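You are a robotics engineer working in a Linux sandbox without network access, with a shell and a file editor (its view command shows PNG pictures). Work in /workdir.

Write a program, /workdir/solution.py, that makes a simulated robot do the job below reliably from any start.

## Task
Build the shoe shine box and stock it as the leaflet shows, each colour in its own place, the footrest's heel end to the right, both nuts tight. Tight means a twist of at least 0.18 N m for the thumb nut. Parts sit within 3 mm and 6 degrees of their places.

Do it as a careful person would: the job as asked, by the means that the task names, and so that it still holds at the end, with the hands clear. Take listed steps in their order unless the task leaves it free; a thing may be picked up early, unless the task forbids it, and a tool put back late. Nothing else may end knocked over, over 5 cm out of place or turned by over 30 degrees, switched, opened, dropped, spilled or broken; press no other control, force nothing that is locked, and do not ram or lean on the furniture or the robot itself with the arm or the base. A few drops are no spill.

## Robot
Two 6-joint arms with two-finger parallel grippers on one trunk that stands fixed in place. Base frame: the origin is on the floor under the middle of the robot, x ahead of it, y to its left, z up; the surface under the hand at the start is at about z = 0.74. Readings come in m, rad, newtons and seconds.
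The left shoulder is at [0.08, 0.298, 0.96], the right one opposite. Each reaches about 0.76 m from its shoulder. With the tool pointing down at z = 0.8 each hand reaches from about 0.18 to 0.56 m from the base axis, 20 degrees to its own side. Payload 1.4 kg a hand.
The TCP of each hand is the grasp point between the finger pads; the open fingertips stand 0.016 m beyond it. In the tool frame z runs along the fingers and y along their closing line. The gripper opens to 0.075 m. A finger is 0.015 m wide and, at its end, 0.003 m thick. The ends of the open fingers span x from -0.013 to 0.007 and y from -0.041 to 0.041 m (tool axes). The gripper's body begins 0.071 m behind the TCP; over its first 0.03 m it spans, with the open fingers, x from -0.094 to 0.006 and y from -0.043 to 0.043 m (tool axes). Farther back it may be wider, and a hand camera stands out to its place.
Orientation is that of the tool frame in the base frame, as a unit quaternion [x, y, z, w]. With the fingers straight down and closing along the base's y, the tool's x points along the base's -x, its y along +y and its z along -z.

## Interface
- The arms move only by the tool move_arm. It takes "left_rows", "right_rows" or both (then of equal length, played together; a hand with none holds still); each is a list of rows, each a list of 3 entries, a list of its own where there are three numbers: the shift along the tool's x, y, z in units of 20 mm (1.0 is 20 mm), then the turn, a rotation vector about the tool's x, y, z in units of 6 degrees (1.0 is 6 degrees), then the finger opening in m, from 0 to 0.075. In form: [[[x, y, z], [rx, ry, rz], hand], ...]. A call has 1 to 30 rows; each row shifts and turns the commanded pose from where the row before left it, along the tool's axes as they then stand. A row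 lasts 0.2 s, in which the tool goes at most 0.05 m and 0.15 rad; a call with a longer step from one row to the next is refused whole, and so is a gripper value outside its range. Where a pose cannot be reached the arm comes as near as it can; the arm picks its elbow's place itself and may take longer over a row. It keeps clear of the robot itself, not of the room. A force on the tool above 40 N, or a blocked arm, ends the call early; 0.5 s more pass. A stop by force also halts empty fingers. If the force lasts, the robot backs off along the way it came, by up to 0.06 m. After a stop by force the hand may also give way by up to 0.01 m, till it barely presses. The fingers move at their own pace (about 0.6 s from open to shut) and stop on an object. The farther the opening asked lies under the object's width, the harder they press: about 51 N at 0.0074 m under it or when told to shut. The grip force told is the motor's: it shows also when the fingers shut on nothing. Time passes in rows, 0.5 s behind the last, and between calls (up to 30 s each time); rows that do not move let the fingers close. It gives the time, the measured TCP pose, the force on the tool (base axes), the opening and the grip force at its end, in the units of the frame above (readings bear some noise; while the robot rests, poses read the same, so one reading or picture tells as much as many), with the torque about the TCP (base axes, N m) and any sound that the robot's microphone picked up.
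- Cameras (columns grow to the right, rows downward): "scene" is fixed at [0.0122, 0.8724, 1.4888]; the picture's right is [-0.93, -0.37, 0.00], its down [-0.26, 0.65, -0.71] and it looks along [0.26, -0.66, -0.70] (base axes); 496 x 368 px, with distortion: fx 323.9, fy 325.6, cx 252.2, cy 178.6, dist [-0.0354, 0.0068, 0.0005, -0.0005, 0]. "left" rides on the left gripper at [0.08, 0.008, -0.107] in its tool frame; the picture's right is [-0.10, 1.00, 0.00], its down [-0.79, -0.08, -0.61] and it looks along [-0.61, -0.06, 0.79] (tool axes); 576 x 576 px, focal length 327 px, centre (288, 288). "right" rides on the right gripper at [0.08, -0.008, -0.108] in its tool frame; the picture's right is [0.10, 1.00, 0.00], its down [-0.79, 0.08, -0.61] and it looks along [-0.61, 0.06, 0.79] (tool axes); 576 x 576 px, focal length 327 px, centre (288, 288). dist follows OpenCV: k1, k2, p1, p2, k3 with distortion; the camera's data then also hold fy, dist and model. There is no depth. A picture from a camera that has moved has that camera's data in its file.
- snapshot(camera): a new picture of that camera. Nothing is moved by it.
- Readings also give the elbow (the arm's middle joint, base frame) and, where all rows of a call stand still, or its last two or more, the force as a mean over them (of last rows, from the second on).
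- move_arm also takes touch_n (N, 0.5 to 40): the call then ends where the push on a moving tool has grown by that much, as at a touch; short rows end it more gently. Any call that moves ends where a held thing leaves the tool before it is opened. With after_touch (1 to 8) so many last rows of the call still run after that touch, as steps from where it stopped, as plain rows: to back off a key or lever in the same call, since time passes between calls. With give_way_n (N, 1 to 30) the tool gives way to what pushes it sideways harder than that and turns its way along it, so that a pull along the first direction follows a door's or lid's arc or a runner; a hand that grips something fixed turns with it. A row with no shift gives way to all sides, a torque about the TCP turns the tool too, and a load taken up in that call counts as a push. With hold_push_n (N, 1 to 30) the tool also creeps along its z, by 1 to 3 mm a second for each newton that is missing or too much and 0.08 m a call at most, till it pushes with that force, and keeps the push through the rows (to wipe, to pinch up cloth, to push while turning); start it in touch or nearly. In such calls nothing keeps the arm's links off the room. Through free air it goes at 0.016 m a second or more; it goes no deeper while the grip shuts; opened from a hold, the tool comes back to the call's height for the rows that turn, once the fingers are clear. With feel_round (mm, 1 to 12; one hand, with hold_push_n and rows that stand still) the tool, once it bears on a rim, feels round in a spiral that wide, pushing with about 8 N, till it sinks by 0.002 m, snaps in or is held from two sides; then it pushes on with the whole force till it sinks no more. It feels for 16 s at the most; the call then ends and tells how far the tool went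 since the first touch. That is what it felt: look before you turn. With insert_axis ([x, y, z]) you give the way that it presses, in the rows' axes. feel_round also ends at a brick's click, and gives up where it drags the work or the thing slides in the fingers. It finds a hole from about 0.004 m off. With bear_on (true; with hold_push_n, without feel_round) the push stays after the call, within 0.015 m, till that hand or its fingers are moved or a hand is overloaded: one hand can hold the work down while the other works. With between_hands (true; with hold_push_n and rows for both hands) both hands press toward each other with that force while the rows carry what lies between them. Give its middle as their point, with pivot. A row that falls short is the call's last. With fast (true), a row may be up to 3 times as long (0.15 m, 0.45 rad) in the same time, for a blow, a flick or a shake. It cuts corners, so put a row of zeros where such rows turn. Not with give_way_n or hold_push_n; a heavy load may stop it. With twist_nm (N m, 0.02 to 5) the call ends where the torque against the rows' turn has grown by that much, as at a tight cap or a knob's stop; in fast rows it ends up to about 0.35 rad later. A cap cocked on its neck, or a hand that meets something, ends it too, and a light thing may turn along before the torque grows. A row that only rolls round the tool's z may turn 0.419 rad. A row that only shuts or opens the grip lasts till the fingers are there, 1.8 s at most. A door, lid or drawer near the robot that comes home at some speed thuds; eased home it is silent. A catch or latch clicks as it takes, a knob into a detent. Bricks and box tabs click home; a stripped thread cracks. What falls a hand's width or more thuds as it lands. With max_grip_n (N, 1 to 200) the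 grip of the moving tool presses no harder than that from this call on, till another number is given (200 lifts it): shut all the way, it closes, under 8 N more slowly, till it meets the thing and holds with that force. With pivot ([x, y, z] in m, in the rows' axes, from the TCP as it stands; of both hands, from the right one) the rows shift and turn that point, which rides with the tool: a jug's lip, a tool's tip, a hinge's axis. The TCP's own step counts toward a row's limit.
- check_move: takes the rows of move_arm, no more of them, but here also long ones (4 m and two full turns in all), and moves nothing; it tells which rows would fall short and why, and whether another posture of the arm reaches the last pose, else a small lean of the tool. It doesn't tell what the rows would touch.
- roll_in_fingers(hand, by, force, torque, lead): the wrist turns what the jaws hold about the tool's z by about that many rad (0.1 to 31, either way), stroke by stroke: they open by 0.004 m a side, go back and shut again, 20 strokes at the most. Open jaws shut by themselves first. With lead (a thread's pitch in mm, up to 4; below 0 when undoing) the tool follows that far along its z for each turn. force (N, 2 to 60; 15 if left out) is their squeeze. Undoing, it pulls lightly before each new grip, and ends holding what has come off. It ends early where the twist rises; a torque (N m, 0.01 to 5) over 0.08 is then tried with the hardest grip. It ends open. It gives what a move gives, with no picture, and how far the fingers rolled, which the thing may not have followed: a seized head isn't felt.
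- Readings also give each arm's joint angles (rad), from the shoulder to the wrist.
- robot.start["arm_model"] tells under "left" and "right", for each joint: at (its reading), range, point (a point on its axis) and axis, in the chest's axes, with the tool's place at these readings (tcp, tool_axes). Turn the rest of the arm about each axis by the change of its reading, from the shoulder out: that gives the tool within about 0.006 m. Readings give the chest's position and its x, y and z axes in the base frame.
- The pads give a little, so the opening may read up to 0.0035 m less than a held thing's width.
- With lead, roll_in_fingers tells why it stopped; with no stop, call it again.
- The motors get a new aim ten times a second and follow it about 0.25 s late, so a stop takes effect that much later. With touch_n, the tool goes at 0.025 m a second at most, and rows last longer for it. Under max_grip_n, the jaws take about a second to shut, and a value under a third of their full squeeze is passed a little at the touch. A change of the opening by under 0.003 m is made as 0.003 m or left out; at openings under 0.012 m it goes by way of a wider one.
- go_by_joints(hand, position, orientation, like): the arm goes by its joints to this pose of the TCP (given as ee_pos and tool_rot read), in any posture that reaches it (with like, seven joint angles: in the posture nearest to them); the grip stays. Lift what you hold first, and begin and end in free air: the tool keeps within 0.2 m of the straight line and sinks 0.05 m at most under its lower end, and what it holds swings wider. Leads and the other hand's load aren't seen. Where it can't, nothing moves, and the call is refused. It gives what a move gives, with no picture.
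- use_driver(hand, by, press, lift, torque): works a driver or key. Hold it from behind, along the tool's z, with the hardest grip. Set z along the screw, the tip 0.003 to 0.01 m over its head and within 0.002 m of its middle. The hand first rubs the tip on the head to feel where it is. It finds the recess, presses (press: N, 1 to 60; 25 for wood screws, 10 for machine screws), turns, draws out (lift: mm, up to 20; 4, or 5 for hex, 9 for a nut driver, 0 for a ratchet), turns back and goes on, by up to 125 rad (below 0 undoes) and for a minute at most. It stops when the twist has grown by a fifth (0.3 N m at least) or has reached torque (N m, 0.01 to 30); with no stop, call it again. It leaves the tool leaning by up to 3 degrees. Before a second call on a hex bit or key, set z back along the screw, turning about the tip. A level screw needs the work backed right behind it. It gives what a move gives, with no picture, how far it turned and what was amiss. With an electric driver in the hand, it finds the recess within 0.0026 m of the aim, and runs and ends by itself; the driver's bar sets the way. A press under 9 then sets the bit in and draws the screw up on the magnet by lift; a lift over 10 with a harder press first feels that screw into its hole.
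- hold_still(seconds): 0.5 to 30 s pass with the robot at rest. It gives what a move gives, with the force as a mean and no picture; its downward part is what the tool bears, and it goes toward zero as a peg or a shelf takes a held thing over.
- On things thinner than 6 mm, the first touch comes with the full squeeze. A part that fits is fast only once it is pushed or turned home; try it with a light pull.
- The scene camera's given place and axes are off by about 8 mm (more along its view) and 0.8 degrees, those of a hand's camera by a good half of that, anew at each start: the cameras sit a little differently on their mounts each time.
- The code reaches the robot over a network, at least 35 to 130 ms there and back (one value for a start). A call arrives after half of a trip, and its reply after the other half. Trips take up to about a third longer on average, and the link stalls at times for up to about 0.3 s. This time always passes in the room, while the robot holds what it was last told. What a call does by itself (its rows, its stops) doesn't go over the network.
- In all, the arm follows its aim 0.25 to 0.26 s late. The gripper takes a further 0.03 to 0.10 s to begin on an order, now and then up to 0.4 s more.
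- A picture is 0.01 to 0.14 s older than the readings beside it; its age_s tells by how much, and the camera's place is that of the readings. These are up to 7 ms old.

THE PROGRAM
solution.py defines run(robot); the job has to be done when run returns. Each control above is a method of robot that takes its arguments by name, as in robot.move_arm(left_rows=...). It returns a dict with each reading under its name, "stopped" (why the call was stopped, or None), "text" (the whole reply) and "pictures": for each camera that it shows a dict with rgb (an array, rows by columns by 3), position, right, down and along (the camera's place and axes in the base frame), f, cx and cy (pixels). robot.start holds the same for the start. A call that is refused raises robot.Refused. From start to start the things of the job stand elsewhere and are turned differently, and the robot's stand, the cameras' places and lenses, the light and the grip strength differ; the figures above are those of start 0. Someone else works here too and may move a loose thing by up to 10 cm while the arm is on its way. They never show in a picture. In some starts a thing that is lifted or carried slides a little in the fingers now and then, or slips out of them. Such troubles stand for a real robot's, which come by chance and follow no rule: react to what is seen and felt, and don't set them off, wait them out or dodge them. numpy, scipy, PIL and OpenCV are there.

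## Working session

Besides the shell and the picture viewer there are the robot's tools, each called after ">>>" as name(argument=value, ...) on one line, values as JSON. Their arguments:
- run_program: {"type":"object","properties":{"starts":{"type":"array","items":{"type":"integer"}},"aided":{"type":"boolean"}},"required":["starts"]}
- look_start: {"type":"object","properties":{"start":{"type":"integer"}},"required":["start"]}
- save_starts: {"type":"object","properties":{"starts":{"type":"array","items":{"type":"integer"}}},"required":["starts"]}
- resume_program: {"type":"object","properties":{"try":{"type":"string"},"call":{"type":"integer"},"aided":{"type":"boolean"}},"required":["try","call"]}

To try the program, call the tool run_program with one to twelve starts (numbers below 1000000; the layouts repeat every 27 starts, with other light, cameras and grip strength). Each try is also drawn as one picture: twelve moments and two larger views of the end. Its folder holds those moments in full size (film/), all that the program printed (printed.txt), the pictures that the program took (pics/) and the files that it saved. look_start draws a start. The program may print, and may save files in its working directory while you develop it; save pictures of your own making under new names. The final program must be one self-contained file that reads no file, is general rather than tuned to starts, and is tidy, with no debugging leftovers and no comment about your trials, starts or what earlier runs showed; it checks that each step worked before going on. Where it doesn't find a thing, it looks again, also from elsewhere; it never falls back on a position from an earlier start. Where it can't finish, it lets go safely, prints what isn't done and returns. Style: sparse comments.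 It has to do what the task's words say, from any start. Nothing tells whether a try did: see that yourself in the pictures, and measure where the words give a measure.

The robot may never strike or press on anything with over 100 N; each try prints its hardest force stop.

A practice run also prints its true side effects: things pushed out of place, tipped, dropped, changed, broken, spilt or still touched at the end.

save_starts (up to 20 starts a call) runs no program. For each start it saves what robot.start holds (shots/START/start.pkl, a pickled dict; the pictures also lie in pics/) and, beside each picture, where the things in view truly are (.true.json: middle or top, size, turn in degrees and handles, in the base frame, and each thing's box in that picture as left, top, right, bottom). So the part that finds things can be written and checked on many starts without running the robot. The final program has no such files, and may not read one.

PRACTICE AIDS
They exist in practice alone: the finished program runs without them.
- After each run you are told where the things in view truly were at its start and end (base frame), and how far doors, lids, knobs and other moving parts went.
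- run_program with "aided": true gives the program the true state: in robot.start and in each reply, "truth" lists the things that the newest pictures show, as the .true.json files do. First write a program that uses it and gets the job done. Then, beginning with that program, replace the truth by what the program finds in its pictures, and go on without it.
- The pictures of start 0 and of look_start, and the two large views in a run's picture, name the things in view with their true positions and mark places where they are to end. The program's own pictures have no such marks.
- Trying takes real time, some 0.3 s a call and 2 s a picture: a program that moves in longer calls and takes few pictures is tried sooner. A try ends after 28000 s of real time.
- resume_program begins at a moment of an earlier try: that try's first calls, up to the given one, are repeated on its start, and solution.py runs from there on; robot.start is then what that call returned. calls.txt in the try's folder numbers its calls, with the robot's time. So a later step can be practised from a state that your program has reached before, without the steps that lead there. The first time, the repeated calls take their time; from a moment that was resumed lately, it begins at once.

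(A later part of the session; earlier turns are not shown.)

```bash
cd /workdir && cat src/i_job.py src/z_run.py
```

```text
# ---------------------------------------------------------------- the job

# The leaflet's steps as (part, x, y, z, yaw, height of the rim that it passes), in the box's frame; in mm and degrees.
STEPS = ([('long divider', 0, 30, 9, 0, 40)] + [('short divider', x, 30, 9, 90, 40) for x in (44.5, -44.5)]
         + [(f'{colour} brush', x, -0.25, 9, 0, 40) for colour, x in (('black', -89.05), ('brown', 0), ('natural', 89.05))]
         + [(name, x, 60.25, 9, 0, 40) for name, x in (('blue carton', -89.05), ('flask', 0), ('green carton', 89.05))]
         + [(f'{colour} jar', x, -63.1, 22, 0, 40) for colour, x in (('black', -75.1), ('brown', -25), ('oxblood', 25), ('neutral', 75.1))]
         + [('black dauber', -119.15, -63.1, 12, 0, 40), ('natural dauber', 119.15, -63.1, 12, 0, 40)]
         + [('upright', x, 0, 11, 0, 40) for x in (153.2, -153.2)] + [('footrest', 0, 0, 122, 0, 148.8)]
         + [('nut', x, 0, 141, 0, 148.8) for x in (-153.3, 153.3)])
STOCKED = 15
BOARD, PITCH, NUT_GAP = 0.134, 0.001, 0.038


def landings(part, depth):
    """How a part may come to rest over its seat: in it, or if it is a divider, with either end left on the rim."""
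    lean = depth / 2 / part.shape.hi[0]
    return np.array([np.eye(4)] + [frame(depth / 2 * EZ, turn(EY * lean * k)) for k in (1, -1) if part.kind in DIVIDERS])


class Job(Handler):
    def error(self, part, goal):
        """Where the part is, as a nudge from its goal; both are in the box's frame."""
        pose = inv(self.box.pose) @ part.pose
        d = offset(pose, goal)
        if part.folds == ROUND:
            d[3:] = cross(EZ, pose[:3, 2]) if pose[2, 2] > 0 else EX
        return d

    def sits(self, part, seat, play=0.0023):
        across, tilt = (play, 4) if part.kind in LOOSE else (0.005, 5)
        up = 0.01 if part.kind == 'nut' else 0.0026 if part.kind in DIVIDERS else 0.005
        errors = [np.abs(self.error(part, goal)) for goal in seat @ part.twins[:2]]
        return any(norm(d[:2]) < across and d[2] < up and d[3:].max() < tilt * DEG for d in errors)

    def wriggle(self, arm, tool):
        """Circle wider and wider round the pose, bearing lightly on the rim."""
        ring = [shifted(tool, (0.0015 + 0.00016 * a) * turn(EZ * a)[:, 0]) for a in np.linspace(0, 8 * math.pi, 49)]
        self.slide(arm, *ring, tool, pace=0.0044, learn=False)

    def feel_in(self, arm):
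        arm.anchor()
        rows = [[[0, 0, 0], [0, 0, 0], arm.opening]] * 3
        self.call('move_arm', **{arm.name + '_rows': rows}, hold_push_n=5, feel_round=3, insert_axis=(-arm.pose[2, :3]).tolist())
        arm.anchor()

    def mates(self, part, goal):
        """The fitted parts on which this one is to sit; they have some play."""
        kinds = {'footrest': ['upright'], 'nut': ['footrest', 'upright']}.get(part.kind, [])
        mates = [p for kind in kinds for p in self.parts if p.kind == kind and p.seat is not None and p.seat[0, 3] * goal[0, 3] >= 0]
        for mate in mates:
            self.put(mate, self.box.pose @ mate.seat, spread(0.2, 0.3, 0.55, 0.6) if mate.kind == 'upright' else spread(1.3, 0.3, 0.2, 0.5), self.box)
        return mates

    def alight(self, part, goal, height, tolerance, beyond):
        """Inch the wrist till the part is in line, then lower it past the height by the shoulder alone."""
        arm, scale = part.holder, np.array([1, 1, 0 if part.folds == ROUND else 0.7 * part.shape.hi[:2].max()])
        lift, low, before = 0.005, 0.0015, np.zeros(3)
        for left in range(10, -1, -1):
            d, J = self.error(part, goal), np.kron(np.eye(2), self.box.pose[:3, :3].T) @ arm.rates(part.pose[:3, 3])
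            above, fall = d[2] - height, J[:, 1] / J[2, 1]
            miss, A = (d - fall * above)[[0, 1, 5]] * scale, (J - np.outer(fall, J[2]))[[0, 1, 5], 3:] * scale[:, None]
            step = -np.linalg.solve(A.T @ A + 1e-4 * np.eye(3), A.T @ miss)
            step *= np.abs(step) * np.linalg.norm(A, axis=0) > tolerance * (1.5 - 0.07 * left)
            log('  inch', miss * 1e3, above * 1e3, step * 1e3)
            stuck = norm(before) > 0.0015 and norm(miss - before) < 0.3 * norm(before)
            low, before = min(above + 0.002, 0.006) if stuck else low, np.zeros(3)
            if left and (norm(miss) > (0.005 if left == 10 else 0.009) or not low < above < low + 0.0085):
                lift = np.clip(lift + 0.5 * (low + 0.0035 - above), 0.003, 0.014)
                self.slide(arm, self.box.pose @ raised(goal, height + lift) @ inv(part.local), learn=False)
            elif left and step.any():
                before = miss
                self.go(arm, [arm.angles + np.r_[0, 0, 0, np.clip(step, -0.015, 0.015)]], 0.02, learn=False)
            else:
                break
        self.go(arm, [arm.angles - np.eye(6)[1] * max(above + beyond, 0) / J[2, 1]], 0.004, learn=False)

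    def put_in(self, part, seat, depth):
        """Lower the held part by depth into its seat in the box, and let go."""
        arm, loose, goal = part.holder, part.kind in LOOSE, seat

        def error():
            return self.error(part, goal)

        def on_rim():
            return depth - 0.003 < error()[2] < depth + 0.005

        def tool(height):
            return self.box.pose @ raised(goal, height) @ inv(part.local)

        def hover():
            return self.lifted(arm, arm.solve(tool(depth + 0.005))[0], 0.024)

        self.travel(arm, hover())
        for attempt in range(5):
            mates = self.mates(part, seat)
            if self.observe(arm, mates) is False:
                self.seek_box()
                raise Trouble('the box had moved')
            if arm.solve(np.array([tool(0), tool(depth)]))[1].min() < 0.01:
                raise Trouble(f'the {part.name} cannot be put in as it is held')
            self.slide(arm, tool(depth + 0.005))
            self.observe(arm, mates)
            if attempt or part.kind in DIVIDERS:
                log('own', error() * 1e3)
                self.look_across(part, mates)
            if part.kind == 'nut':
                goal = frame(apply(mates[-1].local, STUD) - depth * EZ, seat[:3, :3])
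            log('low', error() * 1e3, *[apply(m.local, STUD) * 1e3 for m in mates if m.kind == 'upright'])
            self.alight(part, goal, depth, 0.0012 if loose else 0.00035, 0.007)
            log('tried', error() * 1e3, arm.force)
            if not loose and (on_rim() or part.kind in DIVIDERS + ('footrest',)):
                self.wriggle(arm, tool(depth - 0.007))
                log('wriggled', error() * 1e3, arm.force)
            if on_rim() and part.kind in ('jar', 'dauber', 'upright', 'footrest'):
                self.feel_in(arm)
                log('felt', error() * 1e3, arm.force)
            if loose and error()[2] < depth - 0.003:
                self.slide(arm, tool(0.005), pace=0.008, learn=False)
                self.observe(arm)
                if error()[2] < 0.01:
                    self.alight(part, goal, 0, 0.0007, 0.003)
            for sink in (0.004, 0.025):
                if 0.002 + 0.1 * sink < error()[2] < depth - 0.003:
                    self.slide(arm, tool(-sink), pace=0.008, learn=False)
                    log('down', error() * 1e3, arm.force)
            arm.anchor()
            self.loosen(self.box, spread(0.4, 0, 0, 0.15))
            self.loosen_in_hand(part, 1 if part.kind in DIVIDERS else 0.4)
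            self.observe(arm, mates, strained=True)
            log('seen', error() * 1e3)
            if error()[2] < (0.004 if loose else max(0.004, 0.4 * depth)) and norm(error()[:2]) < 0.004:
                return self.release(part, self.box, self.box.pose @ goal @ landings(part, depth))
            if part.kind == 'nut' and abs(error()[2] - depth) < 0.004:
                self.touch(part, mates[-1], STUD)
                log('touched', error() * 1e3)
            self.slide(arm, raised(arm.pose, max(0.008, depth + 0.005 - error()[2])), arm.tool_at(hover()), pace=0.012, learn=False)
        raise Trouble(f'the {part.name} does not go in')

    def take(self, part, end, stops, direct):
        """Plan the next leg, with smaller margins if need be, and have the part in hand for it; None if it had to be pushed first."""
        for self.daring in (False, True):
            leg = self.plan(part, end, stops, direct)
            push = None if leg.arm or part.holder or part.kind not in LOOSE else self.plan_push(part)
            self.daring = False
            if push:
                log('PUSH', part.name, push[0].name, push[1][0, :3, 3] * 1e3, push[0].solve(push[1][0])[0] / DEG, offset(push[2][-1], push[2][0]) * 1e3)
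                return self.push(part, *push)
            if leg.arm:
                log('PLAN', part.name, leg.merit, leg.arm.name, leg.grasp[:3, 3] * 1e3, leg.width * 1e3, math.acos(-leg.grasp[2, 2]) / DEG, leg.skew, leg.spot is not None and leg.spot[:3, 3] * 1e3, leg.taker is not None)
                if not part.holder:
                    self.pick(part, leg)
                return leg
            log('PLAN none')
        if not part.holder:
            self.lose(part)
        raise Trouble(f'the {part.name} cannot be reached')

    def set_aside(self, part):
        """Bring the part one leg nearer to a roomy spot; tells whether it is there."""
        if part.local is None:
            self.seek(part)
        spots = self.roomy_spots(part)
        leg = self.take(part, spots[0], spots, False)
        if not leg:
            return False
        if leg.taker:
            return self.hand_over(part, leg)
        self.put_down(part, leg.spot @ leg.twin)
        return part.local is not None

    def advance(self, part, seat, depth, direct):
        """Bring the part one leg nearer to its seat; tells whether it is there."""
        if part.local is None:
            self.seek(part)
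        if not part.holder:
            if self.sits(part, seat):
                self.put(part, part.pose, part.doubt(0.7, 0.7, 0.7, 0.7), self.box)
                part.seat = seat
                return True
            if norm(offset(self.box.pose, self.berth) * (1, 1, 0, 0, 0, 0.2)) > 0.03:
                return self.persist('moving the box', lambda _: self.move_box())
            if blocker := self.blocker(part, self.box.pose @ seat):
                return self.persist(f'setting the {blocker.name} aside', lambda _: self.set_aside(blocker))
        x, stops = seat[0, 3], []
        if part.kind == 'upright' and x > 0 and part.parent is not self.box:
            stops = [flat(-x, 0, seat[2, 3])]
        if part.kind == 'nut' and part.pose[2, 3] < TABLE + 0.1:
            stops = [flat(u, 0, BOARD + 0.0078) for u in (0, -0.05)]
        leg = self.take(part, self.box.pose @ seat, [self.box.pose @ stop for stop in stops], direct or not part.holder)
        if not leg:
            return False
        if leg.taker:
            self.hand_over(part, leg)
        elif leg.spot is None:
            self.put_in(part, seat @ leg.twin, depth)
            log('RESULT', part.name, part.local is not None and self.error(part, seat @ leg.twin) * 1e3)
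        elif part.kind == 'upright' and leg.spot[2, 3] > TRAY + 0.003:
            self.put_in(part, stops[0] @ leg.twin, depth)
        else:
            self.put_down(part, leg.spot @ leg.twin)

    def persist(self, what, action, most=16):
        """Repeat an action till it tells that it is done, getting over troubles on the way."""
        troubles = 0
        for _ in range(most):
            try:
                if action(troubles):
                    return
            except (Trouble, ValueError, self.robot.Refused):
                log('TROUBLE', what, excuse())
                troubles += 1
                self.regain()
        raise Lost(f'{what} failed again and again')

    def open_steps(self, count=len(STEPS)):
        steps = [(name, flat(x * MM, y * MM, z * MM, yaw * DEG), (rim - z) * MM) for name, x, y, z, yaw, rim in STEPS[:count]]
        return [step for step in steps if not any(np.array_equal(p.seat, step[1]) and (p.kind != 'nut' or p.tight) for p in self.parts)]

    def install(self, name, seat, depth):
        end = apply(self.box.pose, seat[:3, 3])
        part = min((p for p in self.parts if p.name == name and p.seat is None), key=lambda p: 9 if p.local is None else norm(p.pose[:3, 3] - end))
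        self.persist(f'fitting the {name}', lambda troubles: self.advance(part, seat, depth, troubles % 3 < 2) and (name != 'nut' or self.tighten(part)))
        save(f's{CALLS[0]}', self)

    def stroke(self, nut):
        """The arm that turns the nut farthest in one go, and the poses of its tool on the way."""
        best, middle = (0, None, None), np.r_[nut.pose[:2, 3], TABLE + BOARD + 0.012]
        bodies = [(t.shape, t.pose) for t in self.known(nut)] + [(make_trunk(), np.eye(4))]
        for arm, lean in itertools.product(self.arms, range(7)):
            base = frame(middle, turn(unit(cross(middle - arm.stand[:3, 3], EZ)) * lean * DEG))
            tools = np.array([base @ tool_down(0, 0, PAD, -yaw) for yaw in range(0, 720, 10)])
            angles, room = arm.solve(tools)
            fine = (np.minimum(room, arm.solve(raised(tools, 0.009))[1]) > 0.025) & (np.diff(angles[:, 5], prepend=-9) > 0)
            fine &= self.clearance(arm, angles, bodies, 0.026) > 0.0005
            free = self.clearance(arm, angles, bodies, NUT_GAP) > 0.001
            for k in np.flatnonzero(fine[:36] & free[:36]):
                n = np.cumprod(fine[k:k + 19]).sum()
                best = max(best, (n + 3 * free[k + n - 1] + room[k:k + n].min() - 0.3 * lean ** 2, arm, tools[k:k + n]), key=lambda b: b[0])
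        if best[0] < 5:
            raise Trouble('the nut cannot be reached')
        return best[1:]

    def nut_height(self, arm, nut):
        """Look at the nut on its stud; tells how far it is above the footrest."""
        view, mates = self.picture(arm), self.mates(nut, nut.seat)
        if self.track(view, self.box, 0.45, spread(2, 0, 0, 1)) is False:
            self.seek_box()
            raise Trouble('the box had moved')
        self.track(view, mates[0])
        hole = mates[0].pose @ flat(nut.seat[0, 3], 0, 0.012)
        self.put(nut, raised(hole, 0.003), spread(0.7, 4, 0.6, 0), self.box)
        if self.track(view, nut, 0.45) is False:
            self.lose(nut)
            raise Trouble('the nut is not on its stud')
        log('nut at', offset(nut.pose, hole) * 1e3)
        return nut.pose[2, 3] - hole[2, 3]

    def snug(self, arm, nut):
        """Turn on in small steps with a firm grip; tells whether the nut got tight."""
        arm.grip(0, max_grip_n=200)
        axis, start, lead, twists = frame(nut.pose[:3, 3]), arm.pose, arm.q + arm.trim(arm.q) - arm.angles, [0]
        for k in range(1, 14):
            angles, room = arm.solve(axis @ flat(0, 0, 0, -0.045 * k) @ inv(axis) @ start)
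            if room < 0.01 or arm.send([angles + lead] * 3):
                break
            twists.append(arm.twist)
            log('snug', offset(arm.pose, start) * 1e3, (arm.aim - arm.q) * 1e3, arm.twist * 1e3, arm.force)
            if twists[-1] > 0.37 and sum(twists[-2:]) > 0.68:
                return True
        return False

    def tighten(self, nut):
        arm, tools = self.stroke(nut)
        log('stroke', arm.name, len(tools), math.acos(-tools[0][2, 2]) / DEG)
        self.park(self.other(arm))
        before = nut.pose[:3, 3]
        self.travel(arm, self.lifted(arm, arm.solve(tools[0])[0], 0.035), NUT_GAP)
        height = self.nut_height(arm, nut)
        tools = frame((nut.pose[:3, 3] - before) * (1, 1, 0)) @ tools
        self.slide(arm, raised(tools[0], 0.018), tools[0], pace=0.012)
        for k in range(500 // len(tools)):
            arm.grip(0, max_grip_n=20)
            if abs(arm.gap - 0.026) > 0.004:
                raise Trouble('the nut was missed')
            stopped = arm.glide(arm.line(*raised(tools[1:], -0.003)), 0.044, learn=False, twist_nm=0.15)
            reached = min(range(len(tools)), key=lambda i: abs(offset(arm.pose, tools[i])[5]))
            height -= PITCH * reached / 36
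            log('turned', k, reached, height * 1e3, arm.gap * 1e3, offset(arm.pose, tools[reached]) * 1e3, arm.twist * 1e3)
            if stopped and height > 0.003 and self.nut_height(arm, nut) > 0.004:
                # It binds above the footrest: ease it back rather than force the thread.
                arm.glide(arm.line(*tools[reached::-1]), 0.03, learn=False)
            elif stopped and self.snug(arm, nut):
                arm.anchor()
                arm.grip(NUT_GAP)
                self.rise(arm, 0.035)
                log('TIGHT')
                nut.tight = self.nut_height(arm, nut) < 0.004
                return nut.tight
            elif stopped:
                arm.anchor()
            arm.grip(NUT_GAP)
            reached = min(range(len(tools)), key=lambda i: abs(offset(arm.pose, tools[i])[5]))
            self.slide(arm, *raised(tools[reached:0:-1], 0.009), tools[0], pace=0.044)
        raise Trouble('the nut does not get tight')

    def inspect(self):
        """Look the stock over, and mark what no longer sits in its place."""
        views, seated = [], [p for p in self.parts if p.seat is not None and p.kind in STOCK]
        for arm in self.arms:
            self.overlook(arm, patch(self.box.pose, *sorted((0.03 * arm.side, -0.14 * arm.side)), -0.08, 0.08, 0.04), views, 2, 0.22)
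        if not self.track(views[-1], self.box, 0.45):
            return self.seek_box()
        for part in seated:
            self.loosen(part, part.doubt(1.5, 0.5, 0.5, 2))
        self.revisit(views, lambda view: [self.box] + seated)
        for part in seated:
            match = Match(self.best_views(part, part.pose, views, 3), part.shape, part.pose, part.doubt(0.5, 0.5, 0.5, 0.5), self.screens(part))
            log('INSPECT', part.name, f'{match.quality:.2f} n {match.count:.0f}', min((self.error(part, part.seat @ t) for t in part.twins), key=norm) * 1e3)
            if match.quality < 0.35 and match.count > 30:
                self.lose(part)
            elif not self.sits(part, part.seat, 0.0026):
                part.seat = None
        return True

    def complete(self, count):
        """Do what is open of the first steps; tells whether a look afterwards finds them all done."""
        while steps := self.open_steps(count):
            self.install(*steps[0])
        return self.inspect() and not self.open_steps(count)

    def work(self):
        self.persist('looking round', lambda _: self.survey())
        self.persist('moving the box', lambda _: self.move_box())
        save('box', self)
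        self.persist('stocking the box', lambda _: self.complete(STOCKED), 5)
        self.persist('fitting the footrest', lambda _: self.complete(len(STEPS)), 5)

    def let_go(self, arm):
        """Lower what the hand holds till it touches something, and open the fingers."""
        path, gap = arm.line(raised(arm.pose, TABLE - arm.pose[2, 3])), arm.gap
        free = np.cumprod(self.clearance(arm, path, self.obstacles(arm)) > 0).sum()
        arm.glide(path[:free + 1], 0.012)
        arm.grip(gap + PICK_GAP)
        self.lose(arm.held)
        arm.glide(arm.line(arm.tool_at(self.lifted(arm, arm.angles, 0.06))), 0.015)

    def wind_up(self):
        """Put down what is still held, and take both hands clear."""
        for part in [arm.held for arm in self.arms if arm.held]:
            with suppress(Lost):
                self.persist('putting down', lambda _: not part.holder or self.set_aside(part), 4)
        for arm in self.arms:
            if arm.held:
                self.let_go(arm)
            with suppress(Lost):
                self.persist('drawing back', lambda _: self.park(arm) or True, 4)


def run(robot):
    job = Job(robot)
    try:
        job.work()
    except Lost as reason:
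        print(f'Stopped: {reason}.')
    job.wind_up()
    left = [name for name, _, _ in job.open_steps()]
    print('Not done: ' + ', '.join(left) + '.' if left else 'The box is built and stocked, and both nuts are tight.')
```

```bash
cd /workdir && cat src/f_world.py
```

```text
# ---------------------------------------------------------------- what stands where

def spread(across, up, tilt, yaw):
    """A pose covariance from spreads in mm and degrees."""
    return np.diag([across * MM, across * MM, up * MM, tilt * DEG, tilt * DEG, yaw * DEG]) ** 2


MAP = 400, 250
DIVIDERS, LOOSE = ('long divider', 'short divider'), ('brush', 'carton', 'flask')
STOCK = LOOSE + ('jar', 'dauber')
ROUND, TILTS = 24, (-28, -14, -7, 0, 7, 14, 21, 28, 35, 42, 49, 56, 62, 67)
COLOURS = {('brush', 'black'): 'black', ('brush', 'brown'): 'chestnut', ('brush', 'natural'): 'beech',
           ('carton', 'blue'): 'blue', ('carton', 'green'): 'green',
           ('jar', 'black'): 'black', ('jar', 'brown'): 'mocha', ('jar', 'oxblood'): 'oxblood', ('jar', 'neutral'): 'cream',
           ('dauber', 'black'): 'black', ('dauber', 'natural'): 'beech'}


def along(yaw, width, places, heights, y=0):
    """Grasps (x, y, z, yaw, width, cost) along a line of a part, the best first; in mm and degrees."""
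    return [(x, y, z, yaw, width, 0.1 * (i + j) + 0.002 * width) for i, x in enumerate(places) for j, z in enumerate(heights)]


def both_ways(holds):
    return holds + [(-x, -y, z, yaw + 180, width, cost) for x, y, z, yaw, width, cost in holds]


# For each kind: its shape, its turns of symmetry, the squeeze that it bears and its grasps.
KINDS = {'box': (make_box, 1, 200, both_ways(along(0, 66, (0, 50, -50, 100, -100), (29,), -62.5)
                                             + along(0, 9, (0, 75, -75, 100, -100), (29,), 92.5)
                                             + along(90, 9, (58,), (29,), 135.5) + along(90, 9, (58,), (29,), -135.5))),
         'footrest': (make_footrest, 1, 200, both_ways(along(0, 50, (0, -30, 30, -60, 60), (3, 7)))),
         'flask': (make_flask, 2, 30, along(0, 48, (0, -12, -27), (42, 48, 54))),
         'brush': (make_brush, 2, 200, along(0, 48, (0, -12, -25), (40.5, 42.5))),
         'carton': (make_carton, 2, 10, along(0, 48, (0, -12, -27, -33), (42, 48, 54, 58))),
         'jar': (make_jar, ROUND, 200, along(0, 40, (0,), (32, 37, 41))),
         'upright': (make_upright, 2, 200, along(90, 16, (0,), (80, 92, 102)) + along(0, 50, (0,), (80, 92, 102))),
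         'nut': (make_nut, ROUND, 200, along(0, 25, (0,), (9.5, 11))),
         'long divider': (lambda: make_divider(134.5, (-44.5, 44.5), True), 2, 200, along(0, 5, (0, -20, -70), (15, 21))),
         'short divider': (lambda: make_divider(61.5, (0,), False), 2, 200, along(0, 5, (15, -28, -34), (16, 23))),
         'dauber': (make_dauber, ROUND, 200, along(0, 24, (0,), (62, 65)))}

# Where a part that has fallen over can be pinched from any side: x, z, the axis across, the width, and the fingertips' depth.
PINCHES = {'footrest': [(x, 6, 1, 50, 5) for x in (-100, -40, 40, 100)] + [(x, 6, 2, 12, 9) for x in (-142, 40, 142)],
           'flask': [(x, z, 1, 48, 7) for x in (-22, 22) for z in (15, 45)] + [(x, 31.7, 2, 63.5, -6) for x in (-27, 27)],
           'brush': [(x, 37, 1, 48, 7) for x in (-22, 0, 22)] + [(x, 24, 2, 48, -6) for x in (-22, 22)],
           'carton': [(x, z, 1, 48, 7) for x in (-22, 22) for z in (15, 45)] + [(x, 32, 2, 64, -6) for x in (-22, 22)],
           'jar': [(0, z, 1, 40, 7) for z in (9, 23, 37)],
           'upright': [(0, z, k, width, 6) for z in (42, 70, 98) for k, width in ((0, 16), (1, 50))],
           'nut': [(0, 6, 1, 25, 5)],
           'long divider': [(x, 15.2, k, width, depth) for x in (-90, -20, 20, 90) for k, width, depth in ((1, 5, 7), (2, 30.5, 1.2))],
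           'short divider': [(x, 15.2, k, width, depth) for x in (-45, -22, 22, 45) for k, width, depth in ((1, 5, 7), (2, 30.5, 1.2))],
           'dauber': [(0, 62, 1, 24, 7)] + [(0, z, 1, 12, 4) for z in (15, 35)]}
WEIGHTS = {'footrest': 1.8, 'flask': 1.4, 'upright': 0.6, 'brush': 0.5, 'jar': 0.5, 'carton': 0.4}
Grips = namedtuple('Grips', 'grasps widths costs')
TIP = 15.4 * MM


class Part(Thing):
    def __init__(self, kind, colour=None):
        make, self.folds, self.squeeze, holds = KINDS[kind]
        super().__init__(f'{colour} {kind}' if colour else kind, make(), COLOURS.get((kind, colour)))
        self.kind, self.weight, self.seat, self.last, self.tight = kind, WEIGHTS.get(kind, 0.1), None, None, False
        self.twins = np.array([flat(0, 0, 0, 2 * math.pi * k / self.folds) for k in range(self.folds)])
        rows = [(flat(0, 0, z * MM, yaw * DEG) @ tool_down(x * MM, y * MM, 0, 0, tilt) @ frame(-PAD * EZ), width * MM,
                 cost + 0.5 * (tilt / 40) ** 2 + 0.003 * abs(tilt))
                for x, y, z, yaw, width, cost in holds for tilt in TILTS]
        self.usual = Grips(*map(np.array, zip(*rows)))
        for x, z, k, width, depth in PINCHES.get(kind, ()):
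            for side, angle in itertools.product((1, -1)[:1 + (self.folds != ROUND)], range(0, 360, 15)):
                across = np.eye(3)[k] * side
                ahead = turn(across * angle * DEG) @ np.eye(3)[k - 1]
                rows.append((frame((x * MM, 0, z * MM), np.c_[cross(across, ahead), across, ahead]) @ frame((depth * MM - TIP) * EZ), width * MM, 0.8))
        self.spare = Grips(*map(np.array, zip(*rows)))

    @property
    def upright(self):
        return self.pose[2, 2] > 0.97

    @property
    def holder(self):
        return self.parent if isinstance(self.parent, Arm) else None

    def doubt(self, across, up, tilt, yaw):
        return spread(across, up, tilt, 0 if self.folds == ROUND and self.local is not None and self.upright else yaw)


def cell_of(points):
    return tuple(np.clip(np.rint((points[..., k] + at) / 0.004), 0, n - 1).astype(np.int32) for k, at, n in zip((1, 0), (0.8, 0), MAP))


def make_kit():
    return ([Part('footrest'), Part('flask')] + [Part(*key) for key in COLOURS if key[0] != 'dauber']
            + [Part(kind) for kind in ('upright', 'nut') * 2 + ('long divider',) + ('short divider',) * 2]
            + [Part('dauber', colour) for colour in ('natural', 'black')])


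class World:
    """The robot, the things around it and what the pictures tell of them."""

    CELL = 0.005

    def __init__(self, robot):
        self.robot = robot
        self.left, self.right = self.arms = [Arm(name, self) for name in ('left', 'right')]
        self.box, self.leaflet = Part('box'), Thing('leaflet', make_leaflet())
        self.trays = [Thing('parts tray', make_tray(123, PARTS_HOLDERS)), Thing('stock tray', make_tray(138.3, STOCK_HOLDERS))]
        self.parts = make_kit()
        self.things = [self.box, self.leaflet] + self.trays + self.parts
        self.belief = Belief(self.arms, self.things + [arm.hand for arm in self.arms])

    def call(self, control, **arguments):
        reply = getattr(self.robot, control)(**arguments)
        for arm in self.arms:
            arm.read(reply)
        return reply

    def other(self, arm):
        return self.right if arm is self.left else self.left

    def known(self, *but):
        return [t for t in self.things if t.local is not None and t not in but]

    @property
    def cargo(self):
        return [p for p in self.parts if p.parent is self.box]

    def put(self, thing, pose, covariance, parent=None):
        thing.parent, thing.local = parent, inv(parent.pose) @ pose if parent else pose
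        R = np.kron(np.eye(2), parent.pose[:3, :3] if parent else np.eye(3))
        self.belief.reset(thing.span, R.T @ covariance @ R)

    def loosen(self, thing, covariance):
        R = np.kron(np.eye(2), thing.parent.pose[:3, :3] if thing.parent else np.eye(3))
        self.belief.widen(thing.span, R.T @ covariance @ R)

    def picture(self, arm, strained=False):
        picture = self.robot.snapshot(camera=arm.name)['pictures'][arm.name]
        arm.q = arm.sharpened(arm.q, arm.mount[:3, 3], picture['position'], 0.4)
        self.belief.shake(arm, 2.5 if strained else 1)
        return View(arm, picture, [(shape, pose, -6 * MM) for shape, pose in self.other(arm).bodies()])

    def screens(self, thing):
        bodies = [(t.shape, t.pose, 0.25 * MM) for t in self.known(thing)]
        return lambda view: bodies + view.robot(thing is not view.arm.hand)

    def match(self, view, thing, slack=0):
        view.refresh()
        A, S = self.belief.relative(view, thing)
        return A, Match([view], thing.shape, thing.pose, S + slack, self.screens(thing))

    def track(self, view, thing, least=0.55, slack=None):
        """Fit a thing in a picture and learn from it; None where too little of it is in view."""
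        A, match = self.match(view, thing)
        if match.count < min(25, 0.15 * thing.shape.edges[:, 13].sum()):
            return None
        if slack is not None and (match.quality < least + 0.2 or match.surprise > 16):
            wider = self.match(view, thing, slack)[1]
            if wider.quality > max(least + 0.05, match.quality + 0.03 - 0.003 * match.surprise):
                self.loosen(thing, slack)
                match = wider
        log('track', view.arm.name, thing.name, f'q {match.quality:.2f} n {match.count:.0f} s {match.surprise:.0f}', match.nudge * 1e3)
        if match.quality < least or match.surprise > 45:
            return False
        keep = np.eye(6)
        if thing in self.parts:
            # The size of a small thing in the picture tells little of its distance.
            ray = np.r_[apply(thing.pose, thing.shape.middle) - view.eye, 0, 0, 0]
            ray *= norm(ray) / view.f / thing.shape.reach * (2 if thing.holder else 1)
            keep -= np.outer(match.H @ ray, ray) / (1 + ray @ match.H @ ray)
        self.belief.absorb(A, keep @ match.H, keep @ match.g)
        view.refresh()
        return True

    def touch(self, thing, base, point):
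        """Learn that the thing's underside rests on this point of the base."""
        point, size, H = apply(base.pose, point), len(self.belief.P), np.diag([0, 0, 1 / 0.0003, 0, 0, 0]) ** 2
        self.belief.absorb(thing.sway(point, size) - base.sway(point, size), H, H[2] * apply(inv(thing.pose), point)[2])

    def refit(self, view, thing, starts, S):
        """Move the thing to where it fits best near one of the starts, if that is clearly better than where it is."""
        stay = self.match(view, thing)[1]
        if stay.quality > 0.85:
            return False
        fits = [Match([view], thing.shape, T, S, self.screens(thing)) for T in starts]
        best = max([stay] + [m for m in fits if not self.collides(thing, m.pose)], key=lambda m: m.quality * m.count / (m.count + 8))
        gain = 0.12 if thing.kind in DIVIDERS else 0.07 + 0.6 / math.sqrt(best.count + 1) + 0.25 * norm(offset(best.pose, thing.pose)[3:5])
        moved = best.quality > max(0.5, stay.quality + gain) and best.count > 0.4 * stay.count
        if moved:
            log('REFIT', thing.name, f'q {stay.quality:.2f} -> {best.quality:.2f}', offset(best.pose, thing.pose) * 1e3)
            self.put(thing, best.pose, S * 0.2, thing.parent)
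        return moved

    def ground(self, xy):
        on_tray = [np.all(np.abs(apply(inv(t.pose), (*xy, TABLE))[:2]) < t.shape.hi[:2]) for t in self.trays if t.local is not None]
        return TRAY if any(on_tray) else TABLE

    def relief(self, *but):
        """The height of what stands on the table, cell by cell."""
        top = np.full(MAP, TABLE, np.float32)
        for hull in sorted((apply(t.pose, h) for t in self.known(*but) if not isinstance(t.parent, Arm) for h in t.shape.hulls),
                           key=lambda h: h[:, 2].max()):
            cv2.fillConvexPoly(top, cv2.convexHull(np.stack(cell_of(hull)[::-1], 1)), float(hull[:, 2].max()))
        return top

    def floor_plan(self, *but):
        """A function that tells how far points of the table top are from its front edge and from all that stands on it."""
        free = (self.relief(*but) < TRAY + 0.003).astype(np.uint8)
        front = apply(self.aisle, [(x, y, 0) for x in (-0.19, -2) for y in (-2, 2)])
        cv2.fillConvexPoly(free, cv2.convexHull(np.rint((front[:, :2] + (0, 0.8)) / 0.004).astype(np.int32)), 0)
        gaps = cv2.distanceTransform(free, cv2.DIST_L2, 5) * 0.004
        return lambda points: gaps[cell_of(points)]

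    def layers(self, thing, views, corner, size):
        """A function that gives, for each level, how much the views agree on the thing's colours in each cell."""
        evidence = [v.evidence(thing, self.known(thing, *self.trays)) for v in views]

        @cache
        def layer(level):
            total = sum(v.on_plane(e, shifted(corner, level * 0.004 * EZ), self.CELL, size) for v, e in zip(views, evidence))
            return np.pad(np.exp((total[..., 0] - 0.06 * len(views)) / (total[..., 1] + 0.05 * len(views))) - 0.2, 50)
        return layer

    def tumbles(self, part, views, around, reach, most):
        """Like guesses, for a part that may lie any way up on whatever stands around a point."""
        rng, top, n = np.random.default_rng(len(views)), self.relief(part), int((2.5 * reach + part.shape.reach) / self.CELL)
        corner = flat(*(around[:2] - n * self.CELL), TABLE)
        layer = self.layers(part, views, corner, (2 * n, 2 * n))
        volume = np.array([layer(k) for k in range(55)])
        skin, inside, halo = (p - part.shape.middle for p in (part.shape.skin[:70], part.shape.probes[0], part.shape.halo))

        def mean(points):
            i, j, k = np.moveaxis(np.rint((points - corner[:3, 3]) / (self.CELL, self.CELL, 0.004)).astype(int) + (50, 50, 0), -1, 0)
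            return (volume[np.clip(k, 0, 54), np.clip(j, 0, 2 * n + 99), np.clip(i, 0, 2 * n + 99)] * (k >= 0)).mean(1)

        count = 20000
        faces = np.array([about(0, a * math.pi / 2) for a in (0, 0, 1, 2, 3)] + [about(1, a * math.pi / 2) for a in (1, 3)])
        rest, lean = faces[rng.integers(7, size=count)], rng.normal(size=(count, 3)) * rng.choice([0, 0, 0.15, 0.45], (count, 1))
        lean[:, 2] = rng.uniform(-math.pi, math.pi, count)
        xy = around[:2] + rng.normal(size=(count, 2)) * reach * rng.choice([0.4, 1], (count, 1))
        for step in (0.012, 0.008, 0.005, 0.003, 0):
            T = np.tile(np.eye(4), (len(xy), 1, 1))
            T[:, :2, 3], T[:, :3, :3] = xy, about(2, lean[:, 2]) @ about(1, lean[:, 1]) @ about(0, lean[:, 0]) @ rest
            points = carried(T, skin)
            T[:, 2, 3] = (top[cell_of(points)] - points[..., 2]).max(1)
            points = carried(T, inside)
            scores = mean(points) - 0.6 * mean(carried(T, halo)) - 0.04 * np.linalg.norm(xy - around[:2], axis=1) / reach
            scores -= 0.03 * np.minimum(np.abs(lean[:, :2]).sum(1) / 0.1, 1)
            marks = np.c_[points.mean(1), points.std(1), 0.015 * T[:, 2, 2]]
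            order, kept = np.argsort(-scores)[:3000], []
            while len(order) and len(kept) < (150 if step else most):
                kept.append(order[0])
                order = order[np.linalg.norm(marks[order] - marks[order[0]], axis=1) > 0.009]
            if step:
                k = np.repeat(kept, 40)
                noise = rng.normal(size=(len(k), 5)) * step * (np.arange(len(k)) % 40 > 0)[:, None]
                noise[:, 2:4] *= rng.random((len(k), 1)) < 0.5
                xy, lean, rest = xy[k] + noise[:, :2], lean[k] + noise[:, 2:] / part.shape.reach, rest[k]
        return [(float(scores[k]), T[k] @ frame(-part.shape.middle)) for k in kept]

    def guesses(self, thing, views, rests, yaws, window, most):
        """Poses at which the pictures have the thing's colours, the likeliest first."""
        origin, x0, x1, y0, y1 = window
        corner = flat(*apply(origin, (x0, y0, 0))[:2], 0, yaw_of(origin))
        size = int((x1 - x0) / self.CELL), int((y1 - y0) / self.CELL)
        layer = self.layers(thing, views, corner, size)

        def mean(points):
            cells = np.rint(points / (self.CELL, self.CELL, 0.004)).astype(int) + (50, 50, 0)
            return sum(layer(k)[j:j + size[1], i:i + size[0]] for i, j, k in cells) / len(cells)

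        inside, beside = thing.shape.probes
        poses = [flat(0, 0, 0, yaw) @ rest for rest in rests for yaw in yaws]
        scores = np.array([mean(apply(T, inside)) - 0.8 * mean(apply(T, beside)) for T in poses])
        middles = np.array([apply(T, thing.shape.middle) for T in poses])
        corners = np.array([apply(T, inside) for T in poses]) - middles[:, None]
        found = []
        while len(found) < most and scores.max() > 0.06:
            k, j, i = np.unravel_index(scores.argmax(), scores.shape)
            found.append((float(scores[k, j, i]), corner @ shifted(poses[k], (i * self.CELL, j * self.CELL, 0))))
            apart = [np.linalg.norm(corners - corners[k] * (s, s, 1), axis=2).max(1) for s in (1, -1)[:1 + (thing.folds > 1)]]
            for n in np.flatnonzero(np.min(apart, 0) < 0.5 * thing.shape.reach):
                u, v = np.rint((middles[k, :2] - middles[n, :2]) / self.CELL).astype(int) + (i, j)
                cv2.circle(scores[n], (int(u), int(v)), int(2 + thing.shape.reach / 0.025), 0, -1)
        return found

    def tint(self, thing, pose, views, paint=None):
        """From 0 to 1, how well the thing's surface would have its colours at this pose."""
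        screens = self.screens(thing)
        found = [v.likeness(paint or thing.paint_of(p))[pixels] for v in views
                 for p, pixels in v.patches(thing.shape, pose, screens(v)) if not paint or p == 'own']
        found = np.concatenate(found + [np.zeros(3)])
        return float(found.mean())

    def best_views(self, thing, pose, views, most):
        screens, points = self.screens(thing), apply(pose, thing.shape.probes[0])
        worth = [v.sees(points, screens(v)).mean() ** 2 / norm(v.eye - pose[:3, 3]) for v in views]
        return [views[k] for k in np.argsort(worth)[::-1][:most] if worth[k] > 0.2]

    def collides(self, thing, pose):
        points = apply(pose, thing.shape.skin)
        return any((t.shape.distance(apply(inv(t.pose), points)) < -2.5 * MM).mean() > 0.08 for t in self.known(thing))

    def find(self, part, views, window, around=None, reach=0.0):
        """Search the pictures for a part that stands in the window or lies around a point; tells whether it was found."""
        part.parent = part.local = None
        size, turns = norm(part.shape.hi[:2]), part.folds != ROUND
        steps = 2 * int(math.pi * size / part.folds / 0.008) + 2 if turns else 1
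        rest = flat(0, 0, TRAY + (0.008 if part.kind == 'footrest' else 0.001))
        standing = self.guesses(part, views, [rest], np.arange(steps) * 2 * math.pi / part.folds / steps, window, 9)
        searches = [(standing, spread(4, 2.5, 1.2, turns * min(14, 0.4 / size)))]
        if reach:
            searches.append((self.tumbles(part, views, around, reach, 16), spread(4, 3, *[min(9, 0.3 / part.shape.reach)] * 2)))
        best = 0.3, None
        for leads, S in searches:
            bar = -1
            for score, pose in leads:
                if score < bar:
                    break
                near, M = self.best_views(part, pose, views, 4), moved_to(pose[:3, 3], apply(pose, part.shape.middle))
                match = Match(near, part.shape, pose, M @ S @ M.T, self.screens(part))
                if match.count < 15 or self.collides(part, match.pose):
                    continue
                tint = self.tint(part, match.pose, near)
                merit = match.quality * tint ** 0.75 * (0.8 + 0.4 * score) * match.count / (match.count + 10)
                log('find', part.name, f'{score:.2f} q {match.quality:.2f} n {match.count:.0f} tint {tint:.2f} m {merit:.2f}', match.pose[:3, 3] * 1e3, match.pose[:3, 2], yaw_of(match.pose) / DEG)
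                if merit > best[0] + 0.02 * (leads is not standing):
                    best, bar = (merit, match.pose), score * (merit + 0.15) * (leads is standing)
        if best[1] is not None:
            self.put(part, best[1], spread(1.5, 1, 1, 2 * (turns or best[1][2, 2] < 0.97)))
        return best[1] is not None

    def revisit(self, views, things):
        """Learn from earlier pictures, those that are surest of their place first."""
        now, left = [(arm.q, arm.slack) for arm in self.arms], list(views)

        def recall(view):
            view.arm.q, view.arm.slack = view.q, view.slack
            self.belief.shake(view.arm)
            view.refresh()
            seen = view.sees(apply(self.box.pose, self.box.shape.skin), view.robot()).mean()
            return seen / math.sqrt(np.trace(self.belief.relative(view, self.box)[1][:3, :3]))

        while left:
            view = max(left, key=recall)
            left.remove(view)
            recall(view)
            view.fitted = any([self.track(view, thing, 0.5) for thing in things(view)])
        for arm, (q, slack) in zip(self.arms, now):
            arm.q, arm.slack = q, slack
            self.belief.shake(arm)

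    def find_box(self, views):
        best = 70, self.box.local
        leads = [(score, pose, view) for view in views for score, pose in
                 self.guesses(self.box, [view], [flat(0, 0, TABLE)], np.arange(30) * 6 * DEG, (np.eye(4), 0.2, 0.8, -0.4, 0.4), 1)]
        for _, pose, view in sorted(leads, key=lambda lead: -lead[0]):
            for yaw in (0, math.pi):
                self.box.local = pose @ flat(0, 0, 0, yaw)
                match = Match([view], self.box.shape, self.box.pose, spread(12, 14, 3, 5), self.screens(self.box))
                merit = match.count * (match.quality - 0.6)
                log('box', view.arm.name, f'q {match.quality:.2f} n {match.count:.0f}', match.pose[:3, 3] * 1e3, yaw_of(match.pose) / DEG)
                if merit > best[0]:
                    best = merit, flat(*match.pose[:2, 3], TABLE, yaw_of(match.pose))
            if best[0] > 170:
                break
        self.box.local = best[1]
        if best[0] > 70:
            self.put(self.box, best[1], spread(25, 0, 0, 5))
        return best[0] > 70

    def find_fixtures(self, views):
        """Find the trays and the leaflet, and calibrate the arms on them and on the box."""
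        self.revisit(views, lambda v: [v.arm.hand, self.box])
        y = self.box.pose[1, 3]
        for tray, side in zip(self.trays, (1, -1)):
            window = (np.eye(4), 0.15, 0.75, *sorted((y + side * 0.15, y + side * 0.55)))
            trials = []
            for _, pose in self.guesses(tray, views, [flat(0, 0, TABLE)], np.arange(-30, 31, 3) * DEG, window, 3):
                trials.append(Match(self.best_views(tray, pose, views, 3), tray.shape, pose, spread(9, 1, 0.2, 2), self.screens(tray)))
                log('tray', f'q {trials[-1].quality:.2f} n {trials[-1].count:.0f}', trials[-1].pose[:3, 3] * 1e3, yaw_of(trials[-1].pose) / DEG)
            best = max(trials, key=lambda m: m.quality, default=None)
            if best is None or best.quality < 0.3:
                return False
            self.put(tray, flat(*best.pose[:2, 3], TABLE, yaw_of(best.pose)), spread(5, 0.3, 0, 1))
        for arm in self.arms:
            self.belief.reset(arm.span, np.diag(0.4 * arm.SPREAD) ** 2)
        self.put(self.box, self.box.pose, spread(6, 0, 0, 1))
        self.revisit(views, lambda v: [v.arm.hand, self.box] + self.trays)
        behind = self.aisle @ flat(0.225, 0, 0)
        match = Match(self.best_views(self.box, self.box.pose, views, 6), self.leaflet.shape, behind, spread(25, 1, 0.5, 4),
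                      self.screens(self.leaflet))
        log('leaflet', f'q {match.quality:.2f} n {match.count:.0f}', (inv(self.aisle) @ match.pose)[:3, 3] * 1e3, match.nudge[3:] / DEG)
        self.put(self.leaflet, match.pose if match.quality > 0.4 else behind, spread(3, 1, 0.5, 1))
        return True

    @property
    def aisle(self):
        """The middle of the free strip between the trays, with x along it."""
        ends = [apply(t.pose, (0, -side * t.shape.hi[1], 0)) for t, side in zip(self.trays, (1, -1))]
        return flat(*np.mean(ends, 0)[:2], TABLE, np.mean([yaw_of(t.pose) for t in self.trays]))

    def tell_colours(self, kind, views):
        """Give each found part of a kind the colour that suits the whole set best."""
        parts = [p for p in self.parts if p.kind == kind and p.local is not None and p.parent is None]
        labels = [(p.name, p.colour) for p in parts]
        fit = np.log([[0.02 + self.tint(p, p.pose, views, colour) for _, colour in labels] for p in parts])
        log('colours', kind, np.exp(fit).round(2).tolist())
        for part, k in zip(parts, max(itertools.permutations(range(len(parts))), key=lambda o: fit[np.arange(len(o)), o].sum())):
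            part.name, part.colour = labels[k]
```

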